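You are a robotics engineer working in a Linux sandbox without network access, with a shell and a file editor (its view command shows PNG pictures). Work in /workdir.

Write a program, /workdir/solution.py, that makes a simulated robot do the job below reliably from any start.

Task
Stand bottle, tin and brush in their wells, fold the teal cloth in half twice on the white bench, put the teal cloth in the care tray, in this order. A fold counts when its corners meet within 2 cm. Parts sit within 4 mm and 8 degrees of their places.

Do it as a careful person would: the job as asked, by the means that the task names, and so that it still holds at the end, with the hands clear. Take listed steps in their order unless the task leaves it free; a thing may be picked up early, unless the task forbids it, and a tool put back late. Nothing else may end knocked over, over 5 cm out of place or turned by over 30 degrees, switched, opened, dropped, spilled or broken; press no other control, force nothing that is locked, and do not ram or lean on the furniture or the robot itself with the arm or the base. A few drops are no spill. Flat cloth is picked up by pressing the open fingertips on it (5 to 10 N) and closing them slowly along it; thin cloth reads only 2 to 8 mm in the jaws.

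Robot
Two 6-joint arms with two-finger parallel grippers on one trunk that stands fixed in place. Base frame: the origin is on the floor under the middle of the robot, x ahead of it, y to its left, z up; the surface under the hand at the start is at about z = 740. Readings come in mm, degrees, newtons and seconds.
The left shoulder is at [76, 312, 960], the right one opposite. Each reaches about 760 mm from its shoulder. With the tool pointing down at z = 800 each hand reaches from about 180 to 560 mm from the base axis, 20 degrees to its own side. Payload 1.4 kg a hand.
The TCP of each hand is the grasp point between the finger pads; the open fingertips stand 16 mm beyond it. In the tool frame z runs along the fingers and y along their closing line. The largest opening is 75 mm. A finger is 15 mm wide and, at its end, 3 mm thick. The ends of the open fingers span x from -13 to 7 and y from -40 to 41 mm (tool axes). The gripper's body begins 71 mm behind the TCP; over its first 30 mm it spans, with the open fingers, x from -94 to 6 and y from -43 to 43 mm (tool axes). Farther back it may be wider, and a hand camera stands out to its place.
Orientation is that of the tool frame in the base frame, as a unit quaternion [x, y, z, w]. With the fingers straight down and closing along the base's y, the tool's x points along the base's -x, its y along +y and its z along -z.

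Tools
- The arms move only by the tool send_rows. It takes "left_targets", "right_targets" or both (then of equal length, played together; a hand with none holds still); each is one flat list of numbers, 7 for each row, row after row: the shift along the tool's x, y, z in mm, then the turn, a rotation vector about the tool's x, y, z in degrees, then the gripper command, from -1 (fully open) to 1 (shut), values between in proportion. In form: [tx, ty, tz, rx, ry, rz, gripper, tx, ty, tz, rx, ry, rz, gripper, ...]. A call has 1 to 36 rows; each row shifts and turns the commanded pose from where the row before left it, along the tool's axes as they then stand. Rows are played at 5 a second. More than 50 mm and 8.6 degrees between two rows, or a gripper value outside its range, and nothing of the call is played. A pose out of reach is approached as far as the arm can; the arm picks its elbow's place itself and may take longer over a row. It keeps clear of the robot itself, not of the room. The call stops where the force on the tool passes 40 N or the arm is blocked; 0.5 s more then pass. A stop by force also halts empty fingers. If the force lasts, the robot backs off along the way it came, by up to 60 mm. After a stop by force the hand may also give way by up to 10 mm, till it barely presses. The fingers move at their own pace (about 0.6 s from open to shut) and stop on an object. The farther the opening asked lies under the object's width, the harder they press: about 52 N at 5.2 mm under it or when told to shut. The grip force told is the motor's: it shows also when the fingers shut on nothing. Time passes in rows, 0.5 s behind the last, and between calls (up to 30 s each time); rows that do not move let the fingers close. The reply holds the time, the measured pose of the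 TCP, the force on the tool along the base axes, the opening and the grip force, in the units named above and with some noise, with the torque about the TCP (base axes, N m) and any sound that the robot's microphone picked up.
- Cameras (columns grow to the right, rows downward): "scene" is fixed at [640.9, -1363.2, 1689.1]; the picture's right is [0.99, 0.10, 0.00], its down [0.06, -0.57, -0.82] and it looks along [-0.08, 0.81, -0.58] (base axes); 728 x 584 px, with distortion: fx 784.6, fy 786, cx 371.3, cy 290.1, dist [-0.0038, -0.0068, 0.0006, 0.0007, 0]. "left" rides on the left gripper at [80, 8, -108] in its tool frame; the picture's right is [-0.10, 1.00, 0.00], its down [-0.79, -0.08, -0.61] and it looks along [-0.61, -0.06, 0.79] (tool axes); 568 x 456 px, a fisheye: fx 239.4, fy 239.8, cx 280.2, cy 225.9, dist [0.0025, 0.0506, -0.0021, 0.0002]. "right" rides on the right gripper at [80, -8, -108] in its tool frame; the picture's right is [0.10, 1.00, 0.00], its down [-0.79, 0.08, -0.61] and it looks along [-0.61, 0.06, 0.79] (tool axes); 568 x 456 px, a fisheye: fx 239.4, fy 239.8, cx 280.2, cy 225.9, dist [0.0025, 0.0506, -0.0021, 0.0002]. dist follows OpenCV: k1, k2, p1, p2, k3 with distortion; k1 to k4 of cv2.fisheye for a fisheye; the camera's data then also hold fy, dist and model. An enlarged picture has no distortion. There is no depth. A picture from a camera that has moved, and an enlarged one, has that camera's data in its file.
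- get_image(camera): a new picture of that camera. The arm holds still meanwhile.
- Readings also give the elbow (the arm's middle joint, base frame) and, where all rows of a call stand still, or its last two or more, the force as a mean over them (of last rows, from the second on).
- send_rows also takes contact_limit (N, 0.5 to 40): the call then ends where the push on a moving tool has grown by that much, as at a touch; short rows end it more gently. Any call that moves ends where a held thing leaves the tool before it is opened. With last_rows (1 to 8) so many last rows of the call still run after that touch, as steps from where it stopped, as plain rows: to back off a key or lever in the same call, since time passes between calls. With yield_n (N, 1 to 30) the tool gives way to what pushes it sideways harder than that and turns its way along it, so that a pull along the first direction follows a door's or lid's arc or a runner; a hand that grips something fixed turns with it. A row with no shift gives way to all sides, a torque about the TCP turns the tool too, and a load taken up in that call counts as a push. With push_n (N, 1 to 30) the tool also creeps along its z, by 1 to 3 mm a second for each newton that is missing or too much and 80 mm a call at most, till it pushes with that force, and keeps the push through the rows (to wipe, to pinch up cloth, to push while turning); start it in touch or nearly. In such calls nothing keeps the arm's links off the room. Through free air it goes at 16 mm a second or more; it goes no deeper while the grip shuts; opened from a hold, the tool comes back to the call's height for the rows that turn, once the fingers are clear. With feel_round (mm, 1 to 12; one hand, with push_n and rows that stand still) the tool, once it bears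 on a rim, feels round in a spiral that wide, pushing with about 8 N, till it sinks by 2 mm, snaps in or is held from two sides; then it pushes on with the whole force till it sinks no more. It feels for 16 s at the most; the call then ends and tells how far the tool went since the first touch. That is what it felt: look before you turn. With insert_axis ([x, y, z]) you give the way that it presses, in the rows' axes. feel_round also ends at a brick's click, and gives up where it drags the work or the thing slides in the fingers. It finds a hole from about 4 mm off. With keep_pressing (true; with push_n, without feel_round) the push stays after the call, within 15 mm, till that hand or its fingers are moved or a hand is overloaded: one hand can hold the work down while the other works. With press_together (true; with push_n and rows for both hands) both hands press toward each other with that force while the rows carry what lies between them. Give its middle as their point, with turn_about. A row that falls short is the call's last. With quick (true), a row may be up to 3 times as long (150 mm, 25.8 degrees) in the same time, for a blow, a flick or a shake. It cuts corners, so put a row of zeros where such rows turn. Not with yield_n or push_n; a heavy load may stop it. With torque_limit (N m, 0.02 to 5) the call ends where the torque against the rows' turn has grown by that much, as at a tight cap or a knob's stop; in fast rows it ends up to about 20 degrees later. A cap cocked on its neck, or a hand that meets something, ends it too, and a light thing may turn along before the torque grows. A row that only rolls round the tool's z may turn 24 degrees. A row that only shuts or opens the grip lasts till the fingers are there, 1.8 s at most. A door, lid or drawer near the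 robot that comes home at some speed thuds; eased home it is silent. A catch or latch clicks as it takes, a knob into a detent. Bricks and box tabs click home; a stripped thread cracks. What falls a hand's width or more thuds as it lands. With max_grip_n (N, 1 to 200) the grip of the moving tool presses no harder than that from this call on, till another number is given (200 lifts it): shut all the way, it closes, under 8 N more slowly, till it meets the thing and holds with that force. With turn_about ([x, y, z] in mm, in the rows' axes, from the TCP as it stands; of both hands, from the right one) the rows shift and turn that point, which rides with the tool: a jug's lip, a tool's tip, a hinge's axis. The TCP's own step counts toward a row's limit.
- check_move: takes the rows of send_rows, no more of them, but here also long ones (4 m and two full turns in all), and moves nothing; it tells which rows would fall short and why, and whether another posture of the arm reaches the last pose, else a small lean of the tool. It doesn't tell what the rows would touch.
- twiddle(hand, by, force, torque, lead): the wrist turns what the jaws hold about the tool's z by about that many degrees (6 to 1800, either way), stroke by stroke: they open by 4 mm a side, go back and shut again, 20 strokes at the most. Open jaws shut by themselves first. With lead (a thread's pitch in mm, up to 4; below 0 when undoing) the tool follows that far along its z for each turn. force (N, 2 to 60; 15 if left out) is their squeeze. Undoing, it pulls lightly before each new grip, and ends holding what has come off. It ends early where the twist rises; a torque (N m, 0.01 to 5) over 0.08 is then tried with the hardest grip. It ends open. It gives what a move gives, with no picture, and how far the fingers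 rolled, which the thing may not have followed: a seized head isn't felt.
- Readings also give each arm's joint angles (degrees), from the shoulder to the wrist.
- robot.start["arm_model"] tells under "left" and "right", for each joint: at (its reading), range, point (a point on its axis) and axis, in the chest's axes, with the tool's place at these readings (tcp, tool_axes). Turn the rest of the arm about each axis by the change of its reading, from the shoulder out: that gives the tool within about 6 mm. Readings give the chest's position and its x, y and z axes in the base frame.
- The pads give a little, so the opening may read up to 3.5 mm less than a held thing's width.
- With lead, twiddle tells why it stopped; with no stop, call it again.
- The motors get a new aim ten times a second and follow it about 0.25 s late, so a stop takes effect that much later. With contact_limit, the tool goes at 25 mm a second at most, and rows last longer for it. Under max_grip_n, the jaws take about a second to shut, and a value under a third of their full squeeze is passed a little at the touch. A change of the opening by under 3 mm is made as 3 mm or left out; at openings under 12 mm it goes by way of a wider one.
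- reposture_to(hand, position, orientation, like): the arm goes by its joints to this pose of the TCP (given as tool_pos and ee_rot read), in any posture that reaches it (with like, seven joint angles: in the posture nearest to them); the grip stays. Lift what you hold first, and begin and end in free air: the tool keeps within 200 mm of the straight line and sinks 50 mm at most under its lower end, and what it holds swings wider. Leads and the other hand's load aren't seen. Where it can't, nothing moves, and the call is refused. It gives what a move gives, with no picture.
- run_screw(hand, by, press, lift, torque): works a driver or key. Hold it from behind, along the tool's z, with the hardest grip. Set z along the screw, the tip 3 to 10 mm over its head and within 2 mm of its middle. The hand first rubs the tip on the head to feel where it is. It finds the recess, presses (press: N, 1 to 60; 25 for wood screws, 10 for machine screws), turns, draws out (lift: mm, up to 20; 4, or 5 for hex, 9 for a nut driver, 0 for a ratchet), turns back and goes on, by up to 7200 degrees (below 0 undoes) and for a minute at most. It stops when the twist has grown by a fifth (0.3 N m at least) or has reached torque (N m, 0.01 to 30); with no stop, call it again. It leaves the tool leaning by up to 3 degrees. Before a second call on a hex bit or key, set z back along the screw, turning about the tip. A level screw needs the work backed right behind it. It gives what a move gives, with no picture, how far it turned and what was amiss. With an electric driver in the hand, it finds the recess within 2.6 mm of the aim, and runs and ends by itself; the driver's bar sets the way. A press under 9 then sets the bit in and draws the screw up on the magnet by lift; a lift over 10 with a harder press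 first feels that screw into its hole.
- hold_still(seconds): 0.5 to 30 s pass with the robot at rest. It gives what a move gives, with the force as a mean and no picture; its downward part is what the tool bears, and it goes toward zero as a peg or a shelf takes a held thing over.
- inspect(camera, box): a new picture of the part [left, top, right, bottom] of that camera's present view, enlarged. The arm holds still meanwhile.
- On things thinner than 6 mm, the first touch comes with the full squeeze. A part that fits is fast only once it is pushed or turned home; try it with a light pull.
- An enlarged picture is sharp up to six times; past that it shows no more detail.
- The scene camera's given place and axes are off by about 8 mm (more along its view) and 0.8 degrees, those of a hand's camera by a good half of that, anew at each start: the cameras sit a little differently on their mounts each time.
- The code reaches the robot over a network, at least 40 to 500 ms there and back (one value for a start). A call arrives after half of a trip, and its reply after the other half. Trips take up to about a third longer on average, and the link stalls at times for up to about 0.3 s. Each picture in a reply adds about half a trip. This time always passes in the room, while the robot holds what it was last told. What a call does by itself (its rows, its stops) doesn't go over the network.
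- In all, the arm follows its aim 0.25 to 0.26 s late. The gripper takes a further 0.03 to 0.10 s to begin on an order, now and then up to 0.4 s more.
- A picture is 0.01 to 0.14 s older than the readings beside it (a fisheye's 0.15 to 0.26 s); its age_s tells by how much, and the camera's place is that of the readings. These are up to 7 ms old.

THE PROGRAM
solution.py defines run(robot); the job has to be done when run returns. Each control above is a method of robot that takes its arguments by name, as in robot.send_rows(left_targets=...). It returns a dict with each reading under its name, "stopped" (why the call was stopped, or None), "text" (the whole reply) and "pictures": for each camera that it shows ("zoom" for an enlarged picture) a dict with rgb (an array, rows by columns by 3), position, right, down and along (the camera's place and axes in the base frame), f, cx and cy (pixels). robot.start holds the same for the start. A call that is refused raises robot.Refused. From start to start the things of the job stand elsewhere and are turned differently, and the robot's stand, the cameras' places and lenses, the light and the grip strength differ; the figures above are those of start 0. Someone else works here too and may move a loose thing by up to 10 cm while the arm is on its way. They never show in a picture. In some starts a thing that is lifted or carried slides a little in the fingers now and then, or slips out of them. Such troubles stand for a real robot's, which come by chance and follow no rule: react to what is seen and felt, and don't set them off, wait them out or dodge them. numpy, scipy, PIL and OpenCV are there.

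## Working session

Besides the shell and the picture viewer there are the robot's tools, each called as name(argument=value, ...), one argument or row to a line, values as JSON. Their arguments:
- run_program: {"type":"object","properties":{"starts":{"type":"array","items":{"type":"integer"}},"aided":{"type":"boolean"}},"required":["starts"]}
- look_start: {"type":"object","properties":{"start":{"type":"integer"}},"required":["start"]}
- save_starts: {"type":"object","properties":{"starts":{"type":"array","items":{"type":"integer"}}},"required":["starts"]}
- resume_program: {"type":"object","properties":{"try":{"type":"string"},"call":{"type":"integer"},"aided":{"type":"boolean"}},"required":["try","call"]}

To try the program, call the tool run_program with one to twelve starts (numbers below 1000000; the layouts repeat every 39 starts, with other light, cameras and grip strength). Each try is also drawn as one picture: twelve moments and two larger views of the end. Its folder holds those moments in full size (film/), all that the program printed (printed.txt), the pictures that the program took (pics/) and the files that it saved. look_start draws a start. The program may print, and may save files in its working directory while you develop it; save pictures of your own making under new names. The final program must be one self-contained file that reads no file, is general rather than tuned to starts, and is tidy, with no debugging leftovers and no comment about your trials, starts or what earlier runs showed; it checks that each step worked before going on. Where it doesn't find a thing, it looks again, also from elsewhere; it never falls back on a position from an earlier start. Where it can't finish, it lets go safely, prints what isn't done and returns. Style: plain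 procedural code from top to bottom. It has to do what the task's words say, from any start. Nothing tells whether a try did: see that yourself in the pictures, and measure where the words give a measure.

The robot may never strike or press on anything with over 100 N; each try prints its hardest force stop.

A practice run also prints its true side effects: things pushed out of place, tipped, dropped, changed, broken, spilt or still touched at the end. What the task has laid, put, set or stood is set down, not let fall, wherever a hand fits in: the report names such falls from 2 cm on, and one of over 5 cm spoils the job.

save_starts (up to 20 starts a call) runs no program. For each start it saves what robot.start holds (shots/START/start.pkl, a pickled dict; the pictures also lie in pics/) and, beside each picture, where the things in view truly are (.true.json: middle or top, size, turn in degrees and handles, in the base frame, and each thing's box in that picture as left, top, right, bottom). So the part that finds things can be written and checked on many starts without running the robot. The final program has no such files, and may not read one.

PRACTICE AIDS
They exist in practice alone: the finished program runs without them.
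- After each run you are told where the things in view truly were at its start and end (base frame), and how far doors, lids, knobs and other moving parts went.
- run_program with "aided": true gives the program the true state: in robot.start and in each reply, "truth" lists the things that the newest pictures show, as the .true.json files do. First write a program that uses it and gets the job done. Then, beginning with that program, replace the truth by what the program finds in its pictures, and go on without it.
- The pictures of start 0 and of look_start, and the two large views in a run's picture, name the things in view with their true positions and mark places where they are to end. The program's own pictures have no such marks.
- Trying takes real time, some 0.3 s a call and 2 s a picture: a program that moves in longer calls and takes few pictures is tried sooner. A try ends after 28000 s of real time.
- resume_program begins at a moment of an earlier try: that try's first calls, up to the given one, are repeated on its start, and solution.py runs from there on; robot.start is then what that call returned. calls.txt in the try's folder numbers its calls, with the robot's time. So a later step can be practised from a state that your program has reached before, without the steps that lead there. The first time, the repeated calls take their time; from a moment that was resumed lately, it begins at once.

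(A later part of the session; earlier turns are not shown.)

```bash
cd /workdir && cat src/c_see.py src/d_survey.py
```

```text
# ---------------------------------------------------------------- cameras and edges

def axes_of(cam):
    return np.array([cam['right'], cam['down'], cam['along']])


def placed(cam, position, axes):
    return {**cam, 'position': position, 'right': axes[0], 'down': axes[1], 'along': axes[2]}


def moved(cam, x):
    """The camera shifted by x[:3] and turned by x[3:6]."""
    return placed(cam, cam['position'] + x[:3], axes_of(cam) @ rotv(x[3:6]).T)


def project(cam, points):
    d = (np.asarray(points, float) - cam['position']) @ axes_of(cam).T
    if cam.get('model') == 'fisheye':
        rho = np.maximum(norm(d[..., :2]), 1e-9)
        t = np.arctan2(rho, d[..., 2])
        xy = d[..., :2] * (t * np.polyval([*cam['dist'][::-1], 1], t * t) / rho)[..., None]
    else:
        xy = d[..., :2] / np.maximum(d[..., 2:], 1.0)
        if cam.get('dist') is not None:
            k1, k2, p1, p2, k3 = cam['dist']
            x, y = np.clip(xy[..., 0], -1, 1), np.clip(xy[..., 1], -1, 1)
            r2 = x * x + y * y
            g = r2 * (k1 + r2 * (k2 + r2 * k3))
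            xy = xy + np.stack([x * g + 2 * p1 * x * y + p2 * (r2 + 2 * x * x), y * g + p1 * (r2 + 2 * y * y) + 2 * p2 * x * y], -1)
    return xy * [cam['f'], cam.get('fy', cam['f'])] + [cam['cx'], cam['cy']]


def rays(cam, uv):
    xy = (np.asarray(uv, float) - [cam['cx'], cam['cy']]) / [cam['f'], cam.get('fy', cam['f'])]
    if cam.get('model') == 'fisheye':
        rho = np.maximum(norm(xy), 1e-9)
        t = rho
        for _ in range(12):
            t = (t + rho / np.polyval([*cam['dist'][::-1], 1], t * t)) / 2
        d = np.concatenate([xy * (np.sin(t) / rho)[..., None], np.cos(t)[..., None]], -1)
    else:
        if cam.get('dist') is not None:
            xy = cv2.undistortPoints(xy.reshape(-1, 1, 2), np.eye(3), np.asarray(cam['dist'], float)).reshape(xy.shape)
        d = np.concatenate([xy, np.ones_like(xy[..., :1])], -1)
    return unit(d @ axes_of(cam))


def on_level(cam, uv, z):
    d = rays(cam, uv)
    return cam['position'] + d * ((z - cam['position'][2]) / np.minimum(d[..., 2:], -0.02))


def in_view(cam, uv, margin=4):
    h, w = cam['rgb'].shape[:2]
    ok = (uv[..., 0] > margin) & (uv[..., 0] < w - 1 - margin) & (uv[..., 1] > margin) & (uv[..., 1] < h - 1 - margin)
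    return ok & (norm(uv - [cam['cx'], cam['cy']]) < 272) if cam.get('model') == 'fisheye' else ok


def sample(image, uv):
    uv = np.asarray(uv, np.float32)
    flat = uv.ndim == 2
    uv = uv[:, None] if flat else uv
    out = cv2.remap(image, uv[..., 0].copy(), uv[..., 1].copy(), cv2.INTER_LINEAR)
    return out[:, 0] if flat else out


def level_grid(centre, half, res):
    """Points on the level of centre; columns run along x and rows along y."""
    gx, gy = np.meshgrid(np.arange(-half[0], half[0] + res / 2, res), np.arange(-half[1], half[1] + res / 2, res))
    return np.stack([gx, gy, 0 * gx], -1) + centre


def white_of(cam):
    """The colour of the bench in a picture."""
    if 'white' not in cam:
        some = cv2.GaussianBlur(cam['rgb'], (0, 0), 0.8)[::4, ::4].reshape(-1, 3).astype(np.float32)
        pale = some[some.min(1) > 0.68 * some.max(1)]
        pale = pale if len(pale) > 50 else some
        light = pale.sum(1)
        cam['white'] = np.maximum(np.median(pale[(light >= np.percentile(light, 85)) & (light <= np.percentile(light, 98))], 0), 1)
    return cam['white']


def colours(cam):
    """The picture with the white of the bench scaled to one."""
    if 'colours' not in cam:
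        cam['colours'] = cv2.GaussianBlur(cam['rgb'].astype(np.float32), (0, 0), 0.8) / white_of(cam)
    return cam['colours']


def tealness(c):
    r, g, b = c[..., 0], c[..., 1], c[..., 2]
    return np.minimum(g - r, 2 * (g - b) + 0.4 * g) / (g + 0.1)


def steepest(cam, image, uv, n, reach, either=False):
    """Looks from pixels along their normals for the steepest rise of image. Gives the pixels found and the rises."""
    steps = np.arange(-reach - 3, reach + 3.1, 0.5)
    rise = 2 * gaussian_filter1d(sample(image, uv[:, None] + steps[None, :, None] * n[:, None]), 2, axis=1, order=1)
    rise = np.abs(rise) if either else rise
    k, i = np.argmax(rise[:, 6:-6], 1) + 6, np.arange(len(uv))
    a, b, c = rise[i, k - 1], rise[i, k], rise[i, k + 1]
    hits = uv + (steps[k] + 0.25 * np.clip((a - c) / np.minimum(a - 2 * b + c, -1e-9), -1, 1))[:, None] * n
    return hits, b * (in_view(cam, hits) & (b >= a) & (b >= c))


def edge_search(cam, image, points, tangents, inward, reach):
    """Looks across a model's edges for the steepest rise of image inward. Gives pixels, their normals and the rises."""
    uv = project(cam, points)
    t = unit(project(cam, points + tangents) - uv)
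    n = np.stack([-t[:, 1], t[:, 0]], -1)
    n *= np.where(np.sum((project(cam, points + inward) - uv) * n, 1) < 0, -1, 1)[:, None]
    hits, rise = steepest(cam, image, uv, n, reach)
    return hits, n, rise


def rounded_box(hx, hy, r, step):
    """Points round a level rectangle with round corners, and their inward normals."""
    points, inward = [], []
    for k, (sx, sy) in enumerate([(1, 1), (-1, 1), (-1, -1), (1, -1)]):
        centre = np.array([sx * (hx - r), sy * (hy - r), 0.0])
        for a in np.linspace(0, 90, max(2, int(1.6 * r / step)), endpoint=False):
            points.append(centre + r * along(90 * k + a))
            inward.append(-along(90 * k + a))
        for s in np.arange(0, 2 * ((hy if k % 2 else hx) - r), step):
            points.append(centre + r * along(90 * k + 90) + s * along(90 * k + 180))
            inward.append(-along(90 * k + 90))
    return np.array(points), np.array(inward)


def as_mounted(side, cam, pose, errors):
    """The hand's camera where it truly is, from where it is told to be with the hand reading pose."""
    p, R = true_pose(side, pose, errors)
    turn = R @ pose[1].T
    return placed(cam, p + turn @ (cam['position'] - pose[0]) + R @ errors[10:13], axes_of(cam) @ (rotv(R @ errors[13:16]) @ turn).T)


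def picture(robot, name, box=None):
    """A new picture of a camera, or of a part of its view, with the camera where it truly is."""
    if box is None:
        told = note(robot.get_image(camera=name))['pictures'][name]
    else:
        told = note(robot.inspect(camera=name, box=box))['pictures']['zoom']
    told = {k: np.asarray(v, float) if k in ('position', 'right', 'down', 'along') else v for k, v in told.items()}
    if name == 'scene':
        cam = moved(told, S.get('scene_error', np.zeros(6)))
    else:
        cam = as_mounted(name, told, reading(name), S['errors'][name])
        cam.update(side=name, reading=reading(name), hand=where(name), opening=width(name))
    cam['told'] = {k: v for k, v in told.items() if k != 'rgb'}
    if box is None:
        S[name + '_view'] = cam
    elif name != 'scene':
        cam['white'] = white_of(S[name + '_view'])
    log_picture(name, cam)  #DEV
    return cam


def close_up(robot, name, points):
    """An enlarged picture that takes in these points."""
    cam = S[name + '_view']
    if name != 'scene':
        cam = as_mounted(name, cam['told'], cam['reading'], S['errors'][name])
        p, R = true_pose(name, S[name + '_view']['reading'])
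        points = (np.asarray(points) - where(name)[0]) @ where(name)[1] @ R.T + p
    h, w = S[name + '_view']['rgb'].shape[:2]
    uv = project(cam, points)
    low = np.clip(uv.min(0) - 4, 0, [w - 41, h - 41])
    high = np.clip(uv.max(0) + 4, low + 40, [w - 1, h - 1])
    return picture(robot, name, [int(low[0]), int(low[1]), int(high[0]), int(high[1])])


def around(centre, half, height=0.0):
    return np.array([[sx * half, sy * half, z] for sx in (-1, 1) for sy in (-1, 1) for z in (0, height)]) + centre


# ---------------------------------------------------------------- the cloth and the tray in pictures

CLOTH_SIDE = 343.0
CLOTH_LEVEL = BENCH + 1.5
TRAY_HALF = (145.0, 111.0)
TRAY_FLOOR = BENCH + 4.0
# For each well: its middle along and across the tray, its rim's height over the bench, its outer half sizes and corner radius.
WELLS = {'bottle': (110.0, 81.5, 24.0, 25.0, 25.0, 25.0),
         'tin': (110.0, 23.5, 17.0, 29.0, 29.0, 29.0),
         'brush': (110.0, -58.0, 18.0, 19.4, 44.4, 2.5)}


def in_tray(tray, points):
    """Points given along, across and over the tray (x, y, yaw), in the base frame."""
    return np.asarray(points, float) @ rotv([0, 0, tray[2]]).T + at(tray, BENCH)


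def tray_edges():
    """Points on the tray's top edge and on the wells' rims, their inward normals, and which belong to rims."""
    points, inward = rounded_box(*TRAY_HALF, 12.0, 5.0)
    parts = [(points + 23.0 * UP, inward, np.zeros(len(points), bool))]
    for x, y, z, hx, hy, r in WELLS.values():
        points, inward = rounded_box(hx, hy, r, 3.0)
        parts.append((points + [x, y, z], inward, np.ones(len(points), bool)))
    return [np.concatenate(column) for column in zip(*parts)]


def tray_hits(cam, tray, reach, rims=True):
    """The tray's edges as found in a picture: model points, pixels and normals."""
    local, inward, rim = tray_edges()
    points, inward = in_tray(tray, local), inward @ rotv([0, 0, tray[2]]).T
    tangents = np.cross(inward, UP)
    light = colours(cam).mean(2)
    hits, n, rise = edge_search(cam, -light, points, tangents, inward, reach)
    ok = ~rim & (rise > 0.04) & (np.sum(unit(cam['position'] - points) * inward, 1) > 0.1)
    ok &= (sample(light, hits - 3 * n) > 0.5) & (sample(light, hits + 3 * n) < 0.7)
    if rims:
        rim_hits, rim_n, rise = edge_search(cam, light, points, tangents, inward, reach)
        hits[rim], n[rim] = rim_hits[rim], rim_n[rim]
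        ok |= rim & (rise > 0.012) & (sample(light, rim_hits + 3 * rim_n) < 0.8)
    ok &= ~behind_hand(cam, hits)
    return local[ok], hits[ok], n[ok], rim[ok]


def spot_tray(cam):
    """The tray as the grey rectangle with bench all round it: x, y and yaw, or None."""
    res = 4.0
    grid = level_grid(np.array([520.0, 0.0, BENCH + 14]), (480, 760), res)
    c = sample(colours(cam), project(cam, grid))
    light, teal = c.mean(2), tealness(c) > 0.2
    grey = (light > 0.08) & (light < 0.62) & (np.ptp(c, axis=2) < 0.45 * c.max(2)) & ~teal
    bench = (light > 0.62) | teal
    patch = level_grid(np.zeros(3), (220, 220), res)
    best = (0.0, None)
    for yaw in range(-90, 90, 5):
        d = np.max(np.abs(patch @ rotv([0, 0, yaw]))[..., :2] - TRAY_HALF, axis=2)
        inside, ring = (d < -4).astype(np.float32), ((d > 6) & (d < 34)).astype(np.float32)
        score = cv2.filter2D(grey.astype(np.float32), -1, inside / inside.sum(), borderType=cv2.BORDER_CONSTANT)
        score *= cv2.filter2D(bench.astype(np.float32), -1, ring / ring.sum(), borderType=cv2.BORDER_CONSTANT)
        k = np.unravel_index(np.argmax(score), score.shape)
        if score[k] > best[0]:
            best = score[k], np.array([*grid[k][:2], yaw])
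    return best[1] if best[0] > 0.5 else None


def fit_tray(cam, tray, reaches):
    """The tray's place fitted to its edges, and how many points on the wells' rims agree with it."""
    start, agree = np.array(tray, float), 0
    for reach in reaches:
        local, hits, n, rim = tray_hits(cam, tray, reach, rims=reach < 6)
        if len(local) < 20:
            return tray, 0
        fit = least_squares(lambda x: np.r_[np.sum((project(cam, in_tray(x, local)) - hits) * n, 1), (x - start) / 20],
                            tray, loss='cauchy', f_scale=max(0.7, reach / 5))
        tray, agree = fit.x, int(np.sum(rim & (np.abs(fit.fun[:-3]) < 1.5)))
    return tray, agree


def cloth_mask(cam):
    """The largest teal patch of a picture."""
    mask = cv2.morphologyEx((tealness(colours(cam)) > 0.22).astype(np.uint8), cv2.MORPH_OPEN, np.ones((3, 3)))
    count, labels, stats, _ = cv2.connectedComponentsWithStats(mask)
    return labels == 1 + np.argmax(stats[1:, cv2.CC_STAT_AREA]) if count > 1 else mask > 0


def cloth_rim(cam, step=2.0):
    """Evenly spaced points counterclockwise round the cloth as seen, and which of them lie against bare bench."""
    contours = cv2.findContours(cloth_mask(cam).astype(np.uint8), cv2.RETR_EXTERNAL, cv2.CHAIN_APPROX_NONE)[0]
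    if not contours or max(len(c) for c in contours) < 60:
        return np.zeros((0, 3)), np.zeros(0, bool)
    uv = gaussian_filter1d(max(contours, key=len)[:, 0].astype(float), 1.2, axis=0, mode='wrap')
    points = on_level(cam, uv, CLOTH_LEVEL)
    if cv2.contourArea(points[:, :2].astype(np.float32), True) < 0:
        points = points[::-1]
    run = np.r_[0, np.cumsum(norm(np.diff(points, axis=0)))]
    marks = np.linspace(0, run[-1], int(np.clip(run[-1] / step, 20, 3000)), endpoint=False)
    points = np.stack([np.interp(marks, run, points[:, i]) for i in range(3)], -1)
    hits, n, ok = cloth_hits(cam, points, rim_tangents(points), 3)
    return np.where(ok[:, None], on_level(cam, hits, CLOTH_LEVEL), points), ok


def rim_tangents(points):
    return unit(np.roll(points, -2, 0) - np.roll(points, 2, 0))


def cloth_hits(cam, points, tangents, reach):
    c = colours(cam)
    hits, n, rise = edge_search(cam, -c[..., 0], points, tangents, np.cross(UP, tangents), reach)
    inner, outer = sample(c, hits + 4 * n), sample(c, hits - 4 * n)
    return hits, n, (rise > 0.03) & (tealness(inner) > 0.2) & (tealness(outer) < 0.12) & (outer[:, 0] > 0.42)


def rim_corner(points, ok, toward):
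    """The cloth's corner that stands out most in this direction, and whether both its edges are in plain view."""
    k = int(np.argmax(points @ toward))
    lines, seen = [], True
    for sense in (-1, 1):
        span = (k + sense * np.arange(2, 11)) % len(points)
        mid = points[span, :2].mean(0)
        normal = np.linalg.svd(points[span, :2] - mid)[2][1]
        lines.append([*normal, normal @ mid])
        seen &= bool(ok[span].mean() > 0.6)
    lines = np.array(lines)
    if abs(np.linalg.det(lines[:, :2])) > 0.5:
        corner = at(np.linalg.solve(lines[:, :2], lines[:, 2]), CLOTH_LEVEL)
        if norm(corner - points[k]) < 6:
            return corner, seen
    return points[k], False


def rim_corners(points, ok):
    """The four corners (near left, near right, far right, far left) and which of them are in plain view."""
    yaw = wrap(cv2.minAreaRect(points[:, :2].astype(np.float32))[2], 90)
    found = [rim_corner(points, ok, along(yaw + a)) for a in (135, -135, -45, 45)]
    return np.array([f[0] for f in found]), np.array([f[1] for f in found])


def side_lengths(corners):
    return norm(corners - np.roll(corners, -1, 0))


def hides(side, pose, points):
    """How far the arm keeps off the scene camera's lines of sight to these points."""
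    eye = S['scene_view']['position']
    joints = np.vstack([links(side, joints_for(side, *pose)[0]), pose[0]])
    body = np.concatenate([np.linspace(a, b, 6) for a, b in zip(joints, joints[1:])]) - eye
    return norm(np.cross(body[:, None], unit(points - eye)[None])).min() - 60


def park_pose(side, points, rank=0):
    """A pose high over the near edge of the bench at which the arm hides the least of these points, or the next best."""
    poses = [(at(arm_base(side) + r * along(-SIGN[side] * a), 1000.0), tool(-SIGN[side] * a))
             for r in (190, 260) for a in ((0, -25, 25) if side == 'left' else (0, -25, -50, -75, 25))]
    poses.sort(key=lambda pose: 0.01 * (abs(pose[0][1] - arm_base(side)[1]) - pose[0][0]) - min(hides(side, pose, points), 30))
    return poses[rank]


def bench_points(half=(240, 480), step=60.0):
    return level_grid(np.array([520.0, 30.0, BENCH]), half, step).reshape(-1, 3)


def park(robot, sides, points=None, rank=0):
    poses = {s: park_pose(s, bench_points() if points is None else points, rank) for s in sides}
    ways = {s: [over(s, where(s)), pose] if where(s)[0][2] < SAFE - 15 else [pose] for s, pose in poses.items()
            if row_count(where(s), pose, 20.0, 10.0) > 1}
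    if ways:
        travel(robot, ways)


def survey(robot):
    """Finds the tray and the open cloth, and rights the scene camera by their sizes. Gives whether it did."""
    cam = picture(robot, 'scene')
    rim, ok = cloth_rim(cam)
    if len(rim) < 300:
        return False
    cloth_cam = close_up(robot, 'scene', np.r_[rim + [15, 15, 0], rim - [15, 15, 0]])
    corners, seen = rim_corners(*cloth_rim(cloth_cam))
    whole = seen & np.roll(seen, -1)
    if not whole.any() or np.abs(side_lengths(corners) - CLOTH_SIDE).max() > 50:
        return False
    corner_pixels = project(cloth_cam, corners)

    def cloth_misfit(x):
        lengths = side_lengths(on_level(moved(cloth_cam['told'], x), corner_pixels, CLOTH_LEVEL))
        return np.r_[whole * (lengths - CLOTH_SIDE) / 1.2, x[:3] / 8, x[3:6] / 0.5]
    x = least_squares(cloth_misfit, np.zeros(6), loss='soft_l1').x
    S['scene_view'] = moved({**cam, **cam['told']}, x)
    tray = spot_tray(S['scene_view'])
    if tray is None:
        return False
    tray_cam = close_up(robot, 'scene', around(at(tray, BENCH), 180, 24))
    fits = [fit_tray(moved({**tray_cam, **tray_cam['told']}, x), tray + [0, 0, turn], (40, 24, 12, 8, 5, 3)) for turn in (0, 90, 180, -90)]
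    tray, agree = max(fits, key=lambda f: f[1])
    if agree < 30:
        return False
    x = np.r_[x, tray]
    for reach in (5, 3):
        local, hits, n, _ = tray_hits(moved({**tray_cam, **tray_cam['told']}, x), x[6:], reach)
        x = least_squares(lambda x: np.r_[cloth_misfit(x), np.sum((project(moved(tray_cam['told'], x), in_tray(x[6:], local)) - hits) * n, 1) / 2],
                          x, loss='soft_l1').x
    log('survey', agree, x, cloth_misfit(x)[:4])  #DEV
    S['scene_error'], S['tray'] = x[:6], np.array([*x[6:8], wrap(x[8])])
    S['scene_view'] = moved({**cam, **cam['told']}, x)
    rim, ok = cloth_rim(moved({**cloth_cam, **cloth_cam['told']}, x))
    S['corners'] = rim_corners(rim, ok)[0]
    ok &= cKDTree(S['corners']).query(rim)[0] > 7
    S['outline'] = rim[ok], rim_tangents(rim)[ok]
    return True


# ---------------------------------------------------------------- fitting the errors of the arms

FINGERTIPS = np.array([[5.5, -39.15, 16.0], [5.5, 40.35, 16.0]])


def finger_points(opening):
    """Corner points of each finger in the tool frame."""
    shape = np.array([[6, 0, 16], [6, 3.5, 16], [-9, 0, 16], [-9, 3.5, 16], [7, 0, 0], [7, 9, 0], [-20, 0, -2], [-20, 9, -2],
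                      [7, 0, -58], [7, 27, -52], [-62, 0, -58], [-62, 27, -52]], float)
    return [(shape + [0, opening / 2, 0]) * [1, sense, 1] for sense in (-1, 1)]


def hand_mask(cam):
    """The part of a hand's picture that the hand itself may cover."""
    if 'hand_mask' not in cam:
        mask = np.zeros(cam['rgb'].shape[:2], np.uint8)
        p, R = cam['hand']
        body = np.array([[x, y, z] for x in (-94, 7) for y in (-46, 46) for z in (-58, -100)], float)
        for part in (*finger_points(cam['opening']), body):
            edges = (part[:, None, None] + (part[None, :, None] - part[:, None, None]) * np.linspace(0, 1, 6)[:, None]).reshape(-1, 3)
            edges = edges[(edges @ R.T + p - cam['position']) @ cam['along'] > 10]
            cv2.fillConvexPoly(mask, cv2.convexHull(np.round(project(cam, edges @ R.T + p)).astype(np.int32)), 1)
        size = 2 * int(cam['f'] / 100) + 1
        cam['hand_mask'] = cv2.dilate(mask, np.ones((size, size)))
    return cam['hand_mask']


def behind_hand(cam, uv):
    return sample(hand_mask(cam), uv) > 0 if 'hand' in cam else np.zeros(len(uv), bool)


def spot_fingertip(cam, guess):
    """The pixel of the point of a dark finger that stands up into the picture near guess, or None."""
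    uv = np.stack(np.meshgrid(np.arange(-30, 30, 0.25), np.arange(-34, 34, 0.25)), -1) + guess
    light = cv2.GaussianBlur(cam['rgb'].max(2).astype(np.float32), (0, 0), 0.6)
    patch = cv2.remap(light, uv[..., 0].astype(np.float32), uv[..., 1].astype(np.float32), cv2.INTER_CUBIC)
    dark, bright = np.percentile(patch[-30:], 8), np.median(patch[:100])
    labels = cv2.connectedComponents((patch < (dark + bright) / 2).astype(np.uint8))[1]
    if bright < 2.2 * dark or not labels[-1].any():
        return None
    finger = labels == np.bincount(labels[-1][labels[-1] > 0]).argmax()
    top = np.nonzero(finger.any(1))[0][0]
    if not (8 < top < 225 and 18 < finger[top + 12].sum() < 34 and 42 < finger[top + 40].sum() < 60):
        return None
    return np.array([uv[top + 6][finger[top + 6], 0].mean(), uv[top, 0, 1]])


def sight(cam, rough):
    """The camera's pose from the cloth's outline and the tray in its picture, with its weight; None where they don't show."""
    points, tangents = S['outline']
    spread = np.array([25, 25, 15, 4, 4, 4.0])
    x = np.zeros(6)
    if rough:
        rim, ok = cloth_rim(cam, 8.0)
        if ok.sum() < 30:
            return None
        uv, tree = project(cam, rim[ok]), cKDTree(points)
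        for scale in (25, 8, 3):
            x = least_squares(lambda x: np.r_[tree.query(on_level(moved(cam, x), uv, CLOTH_LEVEL))[0], x / spread],
                              x, loss='cauchy', f_scale=scale, x_scale=spread, diff_step=None, max_nfev=40).x
    for reach in (8, 4, 2):
        now = moved(cam, x)
        hits, n, ok = cloth_hits(now, points[::2], tangents[::2], reach)
        model, hits, n = points[::2][ok], hits[ok], n[ok]
        if reach < 8:
            now['hand_mask'] = hand_mask(cam)
            local, more, more_n, _ = tray_hits(now, S['tray'], reach, rims=False)
            model, hits, n = np.r_[model, in_tray(S['tray'], local)], np.r_[hits, more], np.r_[n, more_n]
        if len(model) < 70:
            return None
        fit = least_squares(lambda x: np.r_[np.sum((project(moved(cam, x), model) - hits) * n, 1), x / spread],
                            x, loss='cauchy', f_scale=max(0.5, reach / 5))
        x = fit.x
    if np.median(np.abs(fit.fun[:-6])) > 0.45:
        return None
    doubt = np.linalg.inv(fit.jac.T @ fit.jac) * 1.5 + np.diag([0.9, 0.9, 0.9, 0.17, 0.17, 0.17]) ** 2
    seen = moved(cam, x)
    return seen['position'], axes_of(seen), np.linalg.inv(np.linalg.cholesky(doubt))


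def learn(cam):
    """Adds what a hand's picture tells of that arm's errors and fits them anew. Gives the picture with the camera righted."""
    side = cam['side']
    if cam['opening'] > 74:
        p, R = cam['reading']
        for tip in FINGERTIPS:
            uv = spot_fingertip(cam, project(cam['told'], p + R @ tip))
            if uv is not None:
                S['tips'][side].append((tip, rays(cam['told'], uv) @ axes_of(cam['told']).T))
    seen = sight(cam, len(S['sightings'][side]) < 3) if 'outline' in S else None
    if seen:
        S['sightings'][side].append((cam['told'], cam['reading'], *seen))

    def misfit(errors):
        out = [errors / ERROR_SPREAD]
        for told, pose, position, axes, weight in S['sightings'][side]:
            model = as_mounted(side, told, pose, errors)
            out.append(weight @ np.r_[position - model['position'], vec_of(axes.T @ axes_of(model))])
        mounted = as_mounted(side, cam['told'], cam['reading'], errors)
        p, R = true_pose(side, cam['reading'], errors)
        out += [(unit(axes_of(mounted) @ (p + R @ tip - mounted['position'])) - ray)[:2] / 0.004 for tip, ray in S['tips'][side][:12]]
        return np.concatenate(out)
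    S['errors'][side] = least_squares(misfit, S['errors'][side], loss='soft_l1', f_scale=2.0, x_scale=ERROR_SPREAD, max_nfev=12).x
    righted = as_mounted(side, {**cam, **cam['told']}, cam['reading'], S['errors'][side])
    righted.pop('hand_mask', None)
    righted['hand'] = true_pose(side, cam['reading'])
    log_learn(cam, righted, seen)  #DEV
    return righted


def calibrate(robot, side):
    """Looks at the cloth from several postures of one arm. Gives whether enough of them told where the hand is."""
    middle, s = S['corners'].mean(0), SIGN[side]
    far = at(S['tray'], 0) + [40, 40, 0] if side == 'right' else middle + [20, 230, 0]
    views = [(middle + [-110, 110 * s, 0], -25 * s, 0), (middle + [-70, -20 * s, 0], -10 * s, 30),
             (middle + [-130, 170 * s, 0], -95 * s, 0), (far, -50 * s, 15), (middle + [-120, 30 * s, 0], 45 * s, 0)]
    for place, yaw, pitch in views:
        travel(robot, {side: leaned(side, (at(place, BENCH + 175), tool(yaw, pitch)), 8)})
        wait(robot, [side])
        learn(picture(robot, side))
    return len(S['sightings'][side]) >= 3


def find_tray(robot):
    """Finds the tray anew in the scene camera's view. Gives whether it did."""
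    for rank in range(3):
        park(robot, SIDES, around(at(S['tray'], BENCH), 130), rank)
        guess = S['tray']
        if rank:
            guess = spot_tray(picture(robot, 'scene'))
            if guess is None:
                continue
            guess[2] = S['tray'][2] + wrap(guess[2] - S['tray'][2], 180)
        cam = close_up(robot, 'scene', around(at(guess, BENCH), 180, 24))
        tray = fit_tray(cam, guess, (24, 12, 8, 5, 3) if rank else (12, 8, 5, 3))[0]
        local, hits, n, rim = tray_hits(cam, tray, 3)
        fits = np.abs(np.sum((project(cam, in_tray(tray, local)) - hits) * n, 1)) < 1.5
        log('find_tray', rank, tray, np.sum(fits & ~rim), np.sum(fits & rim))  #DEV
        if np.sum(fits) > 70:
            S['tray'] = tray
            return True
    return False


def cloth_in_place(robot):
    """Whether the cloth's outline still lies where the survey saw it."""
    points, tangents = S['outline']
    return cloth_hits(close_up(robot, 'scene', points), points, tangents, 3)[2].mean() > 0.6


def get_bearings(robot):
    """Surveys the bench and fits the errors of both arms. Gives whether it did."""
    picture(robot, 'scene')
    for rank in range(4):
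        park(robot, SIDES, rank=rank)
        if survey(robot):
            S['sightings'] = {s: [] for s in SIDES}
            told = []
            for side in SIDES:
                told.append(calibrate(robot, side))
                park(robot, [side], rank=rank)
            if all(told) and cloth_in_place(robot):
                return True
    return False
```

```bash
cd /workdir && cat src/e_plan.py src/e_things.py
```

```text
# ---------------------------------------------------------------- planning round the things on the bench

# Each thing as upright blocks with round corners: half length, half width, corner radius, bottom and top.
BLOCKS = {'bottle': [(20, 20, 20, 0, 92), (12, 12, 12, 92, 114)], 'tin': [(24, 24, 24, 0, 32)], 'brush': [(40, 15.5, 4, 0, 36)]}
THICKNESS = {'bottle': 40.0, 'tin': 48.0, 'brush': 31.0}
TIP_HEIGHTS = {'bottle': (50.0, 62.0), 'tin': (19.5,), 'brush': (20.0,)}
BACK_OFF = {'bottle': 72.0, 'tin': 45.0, 'brush': 45.0}
SAFE = BENCH + 175.0


def outside(points, pose, block):
    """How far points lie outside a block that stands at pose."""
    hx, hy, r, bottom, top = block
    p = (points - pose[0]) @ pose[1]
    q = np.abs(p[..., :2]) - [hx - r, hy - r]
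    d = np.stack([norm(np.maximum(q, 0)) + np.minimum(q.max(-1), 0) - r, np.maximum(bottom - p[..., 2], p[..., 2] - top)], -1)
    return norm(np.maximum(d, 0)) + np.minimum(d.max(-1), 0)


def hand_points(side, opening):
    """Points on the fingers and in the camera's view of them, and points on the rest of the hand, in the tool frame."""
    key = (side, round(opening))
    if key not in S.setdefault('clouds', {}):
        fingers = [np.linspace(f[a], f[b], 5) for f in finger_points(opening)
                   for a, b in ((0, 4), (1, 5), (2, 6), (3, 7), (4, 8), (5, 9), (6, 10), (7, 11), (9, 11), (5, 11))]
        body = [[x, y, z] for x in np.linspace(-94, 7, 7) for y in np.linspace(-44, 44, 7) for z in (-62, -82, -101)]
        motor = [[-44 + 32 * np.cos(a), 32 * np.sin(a), z] for a in np.arange(0, 6.2, 0.785) for z in (-120, -145, -170, -195)]
        camera = [[x, 8 * SIGN[side] + y, z] for x in (20, 45, 62, 80, 98) for y in (-20, 0, 20) for z in (-128, -110, -92 if x > 50 else -105)]
        view = [np.linspace([80, 0, -108], [10, y, 10], 7) for y in (-12, 12)]
        S['clouds'][key] = np.concatenate(fingers + view), np.array(body + motor + camera)
    return S['clouds'][key]


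def thing_points(name):
    return np.concatenate([rounded_box(hx, hy, r, 10.0)[0] + z * UP for hx, hy, r, bottom, top in BLOCKS[name]
                           for z in np.linspace(bottom, top, 2 + int((top - bottom) / 20))])


def points_at(name, pose):
    return thing_points(name) @ pose[1].T + pose[0]


def free_space(points, spare=(), tray=True):
    """How far points keep off the things and the tray."""
    gaps = [outside(points, pose, block).min() for name, pose in S['things'].items() if name not in spare for block in BLOCKS[name]]
    if tray:
        gaps.append(outside(points, (at(S['tray'], BENCH), rotv([0, 0, S['tray'][2]])), (*TRAY_HALF, 12, 0, 24)).min())
    return min(gaps, default=99.0)


def clearance(side, pose, opening, target=None):
    """How far the hand keeps off everything; its fingers may be at the target and low over bench and tray."""
    fingers, rest = (points @ pose[1].T + pose[0] for points in hand_points(side, opening))
    return min(free_space(fingers, [target], tray=False), free_space(rest), rest[:, 2].min() - BENCH)


def backed(pose, by):
    return pose[0] - by * pose[1][:, 2], pose[1]


def raised(pose, by):
    return pose[0] + by * UP, pose[1]


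def within(pose, other):
    """The other pose as seen from pose."""
    return (other[0] - pose[0]) @ pose[1], pose[1].T @ other[1]


def onto(pose, local):
    return pose[0] + pose[1] @ local[0], pose[1] @ local[1]


def hand_for(place, held):
    """The pose of the hand that puts the held thing at place."""
    R = place[1] @ held[1].T
    return place[0] - R @ held[0], R


def standing(p, yaw=0.0):
    return np.asarray(p, float), rotv([0, 0, yaw])


def upright(place):
    return place[1][2, 2] > 0.7


def middle_of(name, place):
    return place[0] + place[1][:, 2] * BLOCKS[name][-1][4] / 2


def grip_on(name, place, yaw, pitch, height):
    """The hand's pose with the lowest corners of its fingers at this height on a standing thing, or low on one that lies."""
    R = tool(yaw, pitch)
    drop = max(-(R @ [6, 0, 16])[2], -(R @ [-9, 0, 16])[2])
    tips = place[0] + place[1][:, 2] * height - (0 if upright(place) else THICKNESS[name] / 2 - 9) * UP
    return tips + drop * UP - at(R @ [0, 0, 9], 0), R


def worth(side, name, pose, opening, lift):
    """How good a pose at a thing is, with its ways in and out; below zero it will not do."""
    other_hand = arm_base(SIDES[side == 'left']) + [225, 0, 0]
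    room = min(room_at(side, pose), room_at(side, raised(pose, lift)), norm((pose[0] - other_hand)[:2]) - 200)
    if room < 0:
        return room - 50
    ways = [backed(pose, BACK_OFF[name] * k) for k in (0, 0.5, 1)]
    room = min(room, room_at(side, ways[-1]))
    gap = min(clearance(side, way, opening, name) for way in ways)
    spin = abs(joints_for(side, *pose)[0][5])
    return min(room, gap - 3, 0) * 10 + min(room, 14) * 0.7 + min(gap, 16) - 0.025 * spin if min(room, gap - 3) >= 0 else min(room, gap - 3)


def long_axis(name, place):
    """The level axis across which a thing has to be gripped, or None."""
    return place[1][:, 2] if not upright(place) else place[1][:, 0] if name == 'brush' else None


def yaws_for(side, name, place):
    if long_axis(name, place) is None:
        return heading(place[0] - arm_base(side)) + np.arange(-105.0, 106.0, 15.0)
    return heading(long_axis(name, place)) + np.array([0, 180.0])


def places_for(side, name, goal, held):
    """The poses in which the held thing may be set at goal, with the hand's for each."""
    if name == 'brush' and goal[1] is not None:
        radial = along(heading(goal[0] - arm_base(side)) + 90)
        turns = [rotv(-radial * lean) @ rotv([0, 0, turn]) @ goal[1] for turn in (0, 180) for lean in (0, 2, 4, 6, 9, 12, 16, 20, 24)]
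        places = [(goal[0] + np.abs(R[2, :2]) @ [36, 13] * UP, R) for R in turns]
    else:
        places = [standing(goal[0], yaw) for yaw in range(0, 360, 10)]
    return [(place, hand_for(place, held)) for place in places]


def best_place(side, name, goal, held, lift):
    """The best of those poses: its worth, the thing's and the hand's."""
    rated = []
    for place, pose in places_for(side, name, goal, held):
        value, lean = worth(side, name, pose, THICKNESS[name] + 14, lift), np.degrees(np.arccos(min(place[1][2, 2], 1.0)))
        if side == 'left' and name == 'brush' and value >= 0:
            value = min(value, max(worth('right', name, grip_on(name, place, yaw, 5, 20), 57, 15) for yaw in yaws_for('right', name, place)))
        rated.append((value if value < 0 else max(value - 1.5 * lean, 0.1 - lean / 300), place, pose))
    return max(rated, key=lambda r: r[0])


def best_grip(side, name, goals, lift):
    """The grip on a thing that best serves to set it at one of the goals: its worth, the hand's pose and that goal."""
    place, best = S['things'][name], (-np.inf, None, None)
    for height in TIP_HEIGHTS[name]:
        for pitch in sorted(range(-30, 71, 5), key=lambda a: abs(a - 15)):
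            cost = 0.06 * abs(pitch - 15) + 0.2 * (height - TIP_HEIGHTS[name][0])
            grips = [grip_on(name, place, yaw, pitch, height) for yaw in yaws_for(side, name, place)]
            value, grip = max(((worth(side, name, g, THICKNESS[name] + 26, 18), g) for g in grips), key=lambda r: r[0])
            for goal in goals:
                if value - cost * (value > 0) <= best[0]:
                    break
                both = min(value, best_place(side, name, goal, within(grip, place), lift)[0])
                both = both if both < 0 else max(both - cost, 0.0)
                if both > best[0]:
                    best = both, grip, goal
    return best


def handover_spots():
    """Places well inside the cloth that lie about as near to one arm as to the other."""
    outline = S['corners'][:, :2].astype(np.float32)
    grid = [p for p in level_grid(S['corners'].mean(0), (180, 180), 15.0).reshape(-1, 3)
            if cv2.pointPolygonTest(outline, tuple(p[:2]), True) > 55 and free_space(p[None] + 10 * UP) > 70]
    return [(min(grid, key=lambda p: sum((norm((p - arm_base(s))[:2]) - r) ** 2 for s, r in zip(SIDES, radii))), None)
            for radii in ((450, 430), (540, 430))] if grid else []


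def way_gap(side, poses, opening, name=None, held=None):
    """The least clearance and the least room of the joints along straight lines through poses."""
    gap = room = 99.0
    for a, b in zip(poses, poses[1:]):
        for pose in straight(a, b, int(row_count(a, b, 15.0, 8.0)) + 1):
            gap, room = min(gap, clearance(side, pose, opening, name)), min(room, room_at(side, pose))
            if held is not None:
                points = points_at(name, onto(pose, held))
                gap = min(gap, free_space(points, [name]), points[:, 2].min() - BENCH)
    return gap, room


def carry_way(side, name, held, start, end, sag):
    """The lowest free way for a held thing between two poses of the hand, raised by the sag of the loaded arm."""
    across = np.cross(UP, unit(at(end[0] - start[0], 0)))
    best = (-np.inf, None)
    shapes = [(rise, bow, late) for rise in (0, 20, 40, 70, 110) for bow in (0, -50, 50, -100, 100, -150, 150) for late in ((5, 3, 1, 0) if rise == 0 else (0,))]
    for rise, bow, late in sorted(shapes, key=lambda w: w[0] + 0.15 * abs(w[1]) - w[2]):
        low = min(start[0][2], end[0][2])
        level = max(low + rise, end[0][2])
        way = [(at(start[0], max(start[0][2], low + rise)), start[1])]
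        for k, (p, R) in enumerate(straight(start, end, 8), 1):
            z = way[0][0][2] + (level - way[0][0][2]) * np.clip((k - late) / 2, 0, 1)
            way.append((at(p + across * bow * np.sin(np.pi * k / 8), z), R))
        way = [leaned(side, raised(pose, sag), 1.0, 24) for pose in way + [end]]
        gap = way_gap(side, [raised(pose, -sag) for pose in way], THICKNESS[name], name, held)[0]
        room = min(room_at(side, pose) for pose in way)
        value = min(gap - min(9.0, way_gap(side, [end, end], THICKNESS[name], name, held)[0] - 1), room)
        if value > best[0]:
            best = value, way
        if value >= 0:
            break
    return best[1]


def over(side, pose):
    """The pose at a height where nothing is in the way, drawn toward the arm's base as far as its reach asks."""
    if pose[0][2] >= SAFE:
        return pose
    home = unit(at(arm_base(side) - pose[0], 0)) * np.sign(norm((arm_base(side) - pose[0])[:2]) - 330)
    for back in range(0, 120, 10):
        high = leaned(side, (at(pose[0] + home * back, SAFE), pose[1]), 4.0, 14)
        if room_at(side, high) >= 4:
            break
    return high


def go_to(robot, goals):
    """Takes empty hands to poses, over the things where the straight way is not free."""
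    ways = {}
    for s, pose in goals.items():
        here = true_pose(s, S['aim'][s])
        gap, room = way_gap(s, [here, pose], width(s)) if row_count(here, pose, 130.0, 50.0) < 1 else (0, 0)
        ways[s] = [pose] if gap > 8 and room > 0 else [over(s, here), over(s, pose), pose]
    return travel(robot, ways)


# ---------------------------------------------------------------- bottle, tin, brush and their wells in pictures

def lathe(profile):
    return np.array([r * along(a) + z * UP for r, z in profile for a in range(0, 360, 6)])


def brush_back(hx=40.0, hy=15.4, bottom=16.3, top=36.0, r=5.3):
    ball = [np.cos(np.radians(e)) * along(a) + np.sin(np.radians(e)) * UP for a in range(0, 360, 15) for e in range(-90, 91, 15)]
    middles = [[sx * (hx - r), sy * (hy - r), z] for sx in (-1, 1) for sy in (-1, 1) for z in (bottom + r, top - r)]
    return (np.array(middles)[:, None] + r * np.array(ball)).reshape(-1, 3)


def share(c, i, j):
    return (c[..., i] - c[..., j]) / (c[..., i] + c[..., j] + 0.06)


def lid_shade(c):
    return np.sqrt(np.maximum(share(c, 0, 1), 0.0) + 0.03)


def wood_shade(c):
    return np.maximum(share(c, 0, 2), 0.0)


def cap_shade(c):
    return 0.5 * share(c, 1, 0) - 0.6 * np.sqrt(c[..., 2])


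def body_shade(c):
    return np.sqrt(c[..., 0])


# The parts of each thing that stand out: their points, what rises toward their inside, and up to which height their outline shows.
PARTS = {'bottle': [(lathe([(11.8, 96.1), (11.8, 112.7), (10.5, 114.0)]), cap_shade, 200),
                    (lathe([(19.3, 0.0), (20.3, 1.0), (20.3, 72.0)]), body_shade, 71)],
         'tin': [(lathe([(22.0, 32.0)]), lid_shade, 200), (lathe([(23.2, 0.7), (23.2, 20.0)]), body_shade, 19)],
         'brush': [(brush_back(), wood_shade, 200)]}


def is_green(c):
    return (share(c, 1, 0) > 0.1) & (share(c, 1, 2) > 0.0)


def is_pale(c):
    return (np.abs(share(c, 0, 1)) < 0.09) & (np.abs(share(c, 1, 2)) < 0.09) & (c[..., 1] > 0.4)


def is_red(c):
    return (share(c, 0, 1) > 0.1) & (share(c, 0, 1) > 1.6 * share(c, 1, 2))


def is_wood(c):
    return (share(c, 1, 2) > 0.09) & (share(c, 0, 1) > 0.05) & (share(c, 0, 1) < 1.6 * share(c, 1, 2))


def is_plain(c):
    return share(c, 0, 2) < 0.1


def hoops(rings, hx=0.0, hy=0.0):
    """Points and normals on rings (radius, height, slope of the normal) round a level rectangle."""
    points, normals = [], []
    for r, z, slope in rings:
        ring, inward = rounded_box(hx + r, hy + r, r, max(r / 2.5, hx / 4))
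        points.append(ring + z * UP)
        normals.append(np.sin(np.radians(slope)) * UP - np.cos(np.radians(slope)) * inward)
    return np.concatenate(points), np.concatenate(normals)


# The patches of colour on and round each thing: points, normals, colour, and the share of them that has it.
PATCHES = {'bottle': [(*hoops([(7, 114, 90), (11.8, 100, 0), (11.8, 109, 0)]), is_green, 1.0),
                      (*hoops([(19, 79, 25), (16.5, 85, 35)]), is_pale, 1.0),
                      (*hoops([(20.3, 65, 0)]), is_green, 0.4), (*hoops([(20, 6, 0), (20, 20, 0)]), is_pale, 0.9)],
           'tin': [(*hoops([(11, 32, 90), (19, 32, 90)]), is_red, 1.0), (*hoops([(32, 32, 90)]), is_plain, 0.8)],
           'brush': [(*hoops([(2, 36, 90), (9, 36, 90), (15, 22, 0), (15, 30, 0)], 25), is_wood, 1.0),
                     (*hoops([(42, 30, 90)], 25), is_plain, 0.8)]}


def rests(name, toppled):
    """The ways in which a thing may rest: its foot from the point under its middle, and its axes."""
    if not toppled:
        return [standing(np.zeros(3), yaw) for yaw in (range(0, 180, 10) if name == 'brush' else [0])]
    turns = [rotv([0, 0, yaw]) @ rotv([90, 0, 0]) for yaw in range(0, 360, 10)]
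    return [(THICKNESS[name] / 2 * UP - R[:, 2] * BLOCKS[name][-1][4] / 2, R) for R in turns]


def spot_thing(cam, name, places, toppled=False):
    """The pose at one of these places that best explains the colours of a picture, and how well (0 to 1)."""
    masks = [test(colours(cam)).astype(np.float32) for _, _, test, _ in PATCHES[name]]
    hidden = hand_mask(cam) if 'hand' in cam else np.zeros(masks[0].shape, np.uint8)
    best = None, 0.0
    for foot, R in rests(name, toppled):
        uv = project(cam, places + foot + R @ PATCHES[name][0][0].mean(0))
        keep = in_view(cam, uv)
        keep[keep] = masks[0][uv[keep, 1].astype(int), uv[keep, 0].astype(int)] > 0
        feet = places[keep][:30000] + foot
        score = np.ones(len(feet))
        for (points, normals, _, enough), mask in zip(PATCHES[name], masks):
            if len(feet):
                world = feet[:, None] + points @ R.T
                uv = project(cam, world)
                faced = np.sum(unit(cam['position'] - world) * (normals @ R.T), 2) > 0.25
                shown = faced & in_view(cam, uv) & (sample(hidden, uv) == 0)
                part = ((sample(mask, uv) * shown).sum(1) + 0.5 * enough) / (0.6 * shown.sum(1) + 0.4 * faced.sum(1) + 0.5)
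                score *= 0.97 * np.minimum(part / enough, 1.0) + 0.03 * part
                feet, score = feet[score > 0.25], score[score > 0.25]
        if len(feet) and score.max() > best[1]:
            peak = (score > score.max() - 0.02) & (norm(feet - feet[np.argmax(score)]) < 10)
            best = (feet[peak].mean(0), R), score.max()
    return best


def silhouette(cam, pose, points, count=90):
    """Points on the outline of a convex part, in its own frame, with their pixels and inward normals."""
    uv = project(cam, points @ pose[1].T + pose[0])
    hull = cv2.convexHull(uv.astype(np.float32), returnPoints=False)[:, 0]
    hull = np.r_[hull, hull[0]]
    run = np.r_[0, np.cumsum(norm(np.diff(uv[hull], axis=0)))]
    marks = np.linspace(0, run[-1], count, endpoint=False)
    local = np.stack([np.interp(marks, run, points[hull, i]) for i in range(3)], -1)
    uv = project(cam, local @ pose[1].T + pose[0])
    t = unit(np.roll(uv, -1, 0) - np.roll(uv, 1, 0))
    n = np.stack([-t[:, 1], t[:, 0]], -1)
    return local, uv, n * np.sign(np.sum((uv.mean(0) - uv) * n))


def shifted(pose, x, axes, pivot):
    """The pose shifted by x[:3] and turned about pivot by x[3:], both along axes."""
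    turn = rotv(axes @ x[3:])
    return pivot + turn @ (pose[0] - pivot) + axes @ x[:3], turn @ pose[1]


def fit_edges(cam, pose, edges, spread, axes, pivot, reaches):
    """Fits a pose to what edges finds. Gives it and the share of the edges in view that agree."""
    scale = cam['f'] / norm(pivot - cam['position'])
    x, agree = np.zeros(6), 0.0

    def misfit(x):
        p, R = shifted(pose, x, axes, pivot)
        return np.r_[np.sum((project(cam, local @ R.T + p) - hits) * n, 1) / blur, 2 * x / spread]
    for reach in reaches:
        local, hits, n, sought = edges(shifted(pose, x, axes, pivot), max(reach * scale, 1.5))
        if len(local) < 15:
            return pose, 0.0
        blur = max(0.5, reach * scale / 4)
        fit = least_squares(misfit, x, loss=robust(len(local)), x_scale=spread, max_nfev=20)
        x, agree = fit.x, np.sum(np.abs(fit.fun[:-6]) < 2) / sought
    return shifted(pose, x, axes, pivot), agree


def robust(count):
    """A loss that forgives outliers among the first residuals, but not among the rest."""
    def loss(z):
        out = np.array([np.log1p(z), 1 / (1 + z), -1 / (1 + z) ** 2])
        out[:, count:] = z[count:], np.ones(len(z) - count), np.zeros(len(z) - count)
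        return out
    return loss


def fit_thing(cam, name, pose, spread, axes=np.eye(3), pivot=None, reaches=(5, 3, 1.5, 0.8), sunk=-1.0):
    """Fits a thing's pose to its outline, of which what lies under sunk is hidden. Gives it and the share that agrees."""
    shades = [shade(colours(cam)) for _, shade, _ in PARTS[name]]

    def edges(pose, reach):
        found, sought = [], 0
        for (points, shade, top), image in zip(PARTS[name], shades):
            local, uv, n = silhouette(cam, pose, points)
            hits, rise = steepest(cam, image, uv, n, reach, either=shade is body_shade)
            shown = (local[:, 2] < top) & (local[:, 2] > sunk) & in_view(cam, uv) & ~behind_hand(cam, uv)
            ok = shown & (rise > 0.014)
            found.append((local[ok], hits[ok], n[ok]))
            sought += shown.sum()
        return (*(np.concatenate(column) for column in zip(*found)), max(sought, 45))
    pivot = pose[0] + 0.5 * BLOCKS[name][-1][4] * pose[1][:, 2] if pivot is None else pivot
    return fit_edges(cam, pose, edges, np.asarray(spread, float), axes, pivot, reaches)


def well_of(name):
    """The pose of a thing that stands in its well."""
    return standing(in_tray(S['tray'], [*WELLS[name][:2], 4.0]), S['tray'][2] + 90)


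def covers(cam, name, pose):
    """The part of a picture that a thing at pose covers."""
    mask = np.zeros(cam['rgb'].shape[:2], np.uint8)
    uv = project(cam, (thing_points(name) * [1.06, 1.06, 1.02] - 0.5 * UP) @ pose[1].T + pose[0])
    return cv2.fillConvexPoly(mask, cv2.convexHull(np.round(uv).astype(np.int32)), 1)


def rim_of(name):
    """Points on both edges of a well's rim, in the tray's frame, and the directions in which the rim lies from them."""
    x, y, z, hx, hy, r = WELLS[name]
    rim, inward = rounded_box(hx, hy, r, 2.5)
    return np.r_[rim, rim + (1.7 if name == 'brush' else 2.55) * inward] + [x, y, z], np.r_[inward, -inward]


def tray_ridges():
    """The same for all the light ridges of the tray."""
    wall, inward = rounded_box(TRAY_HALF[0] - 5, TRAY_HALF[1] - 5, 7.0, 2.5)
    divider = np.array([[77.5, y, 24.0] for y in np.arange(-104, 105, 2.5)])
    parts = [rim_of(name) for name in WELLS] + [(wall + 23.5 * UP, -inward), (divider, np.tile([-1.0, 0, 0], (len(divider), 1)))]
    return [np.concatenate(column) for column in zip(*parts)]


def fit_well(cam, name, hidden, guess, span):
    """The pose of a well within span of guess, from the light ridge of its rim, and the share of the rim that agrees."""
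    light = np.log(cv2.GaussianBlur(colours(cam).mean(2), (0, 0), 0.8) + 0.03)
    hidden, well = hidden | hand_mask(cam), well_of(name)

    def shows(uv):
        return in_view(cam, uv) & (sample(hidden, uv) == 0)
    points, toward = tray_ridges()
    near = (norm(points[:, :2] - WELLS[name][:2]) < 62) & shows(project(cam, in_tray(S['tray'], points)))
    if near.sum() < 30:
        return well, 0.0
    shifts = np.concatenate([level_grid(guess - well[0] + z * UP, (span, span), 0.6).reshape(-1, 1, 3) for z in (-2.0, 0.0, 2.0)])
    on, off = (project(cam, in_tray(S['tray'], points[near] + d * toward[near]) + shifts) for d in (0.9, -0.9))
    shown = shows(on) & shows(off)
    rises = np.tanh(3 * (sample(light, on) - sample(light, off))) * shown
    score, shifts = rises.sum(1) / (shown.sum(1) + 0.2 * near.sum()), shifts[:, 0]
    points, toward = rim_of(name)
    local, toward = (in_tray(S['tray'], points) - well[0]) @ well[1], toward @ rotv([0, 0, 90])

    def edges(pose, reach):
        points = local @ pose[1].T + pose[0]
        hits, n, rise = edge_search(cam, light, points, np.cross(toward, UP) @ pose[1].T, toward @ pose[1].T, reach)
        shown = shows(project(cam, points))
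        ok = shown & (rise > 0.008)
        return local[ok], hits[ok], n[ok], max(shown.sum(), 50)
    fits, sight_line = [], unit(well[0] - cam['position'])
    for _ in range(5 if span > 5 else 2):
        shift = shifts[np.argmax(score)]
        fits.append(fit_edges(cam, (well[0] + shift, well[1]), edges, np.array([4, 4, 3, 0.7, 0.7, 2.0]), np.eye(3),
                              well[0] + local.mean(0)[2] * UP, (1.5, 1.0, 0.6)))
        score[norm(np.cross(shifts - shift, sight_line)) < 2.2] = -np.inf
    return max(fits, key=lambda f: f[1])
```

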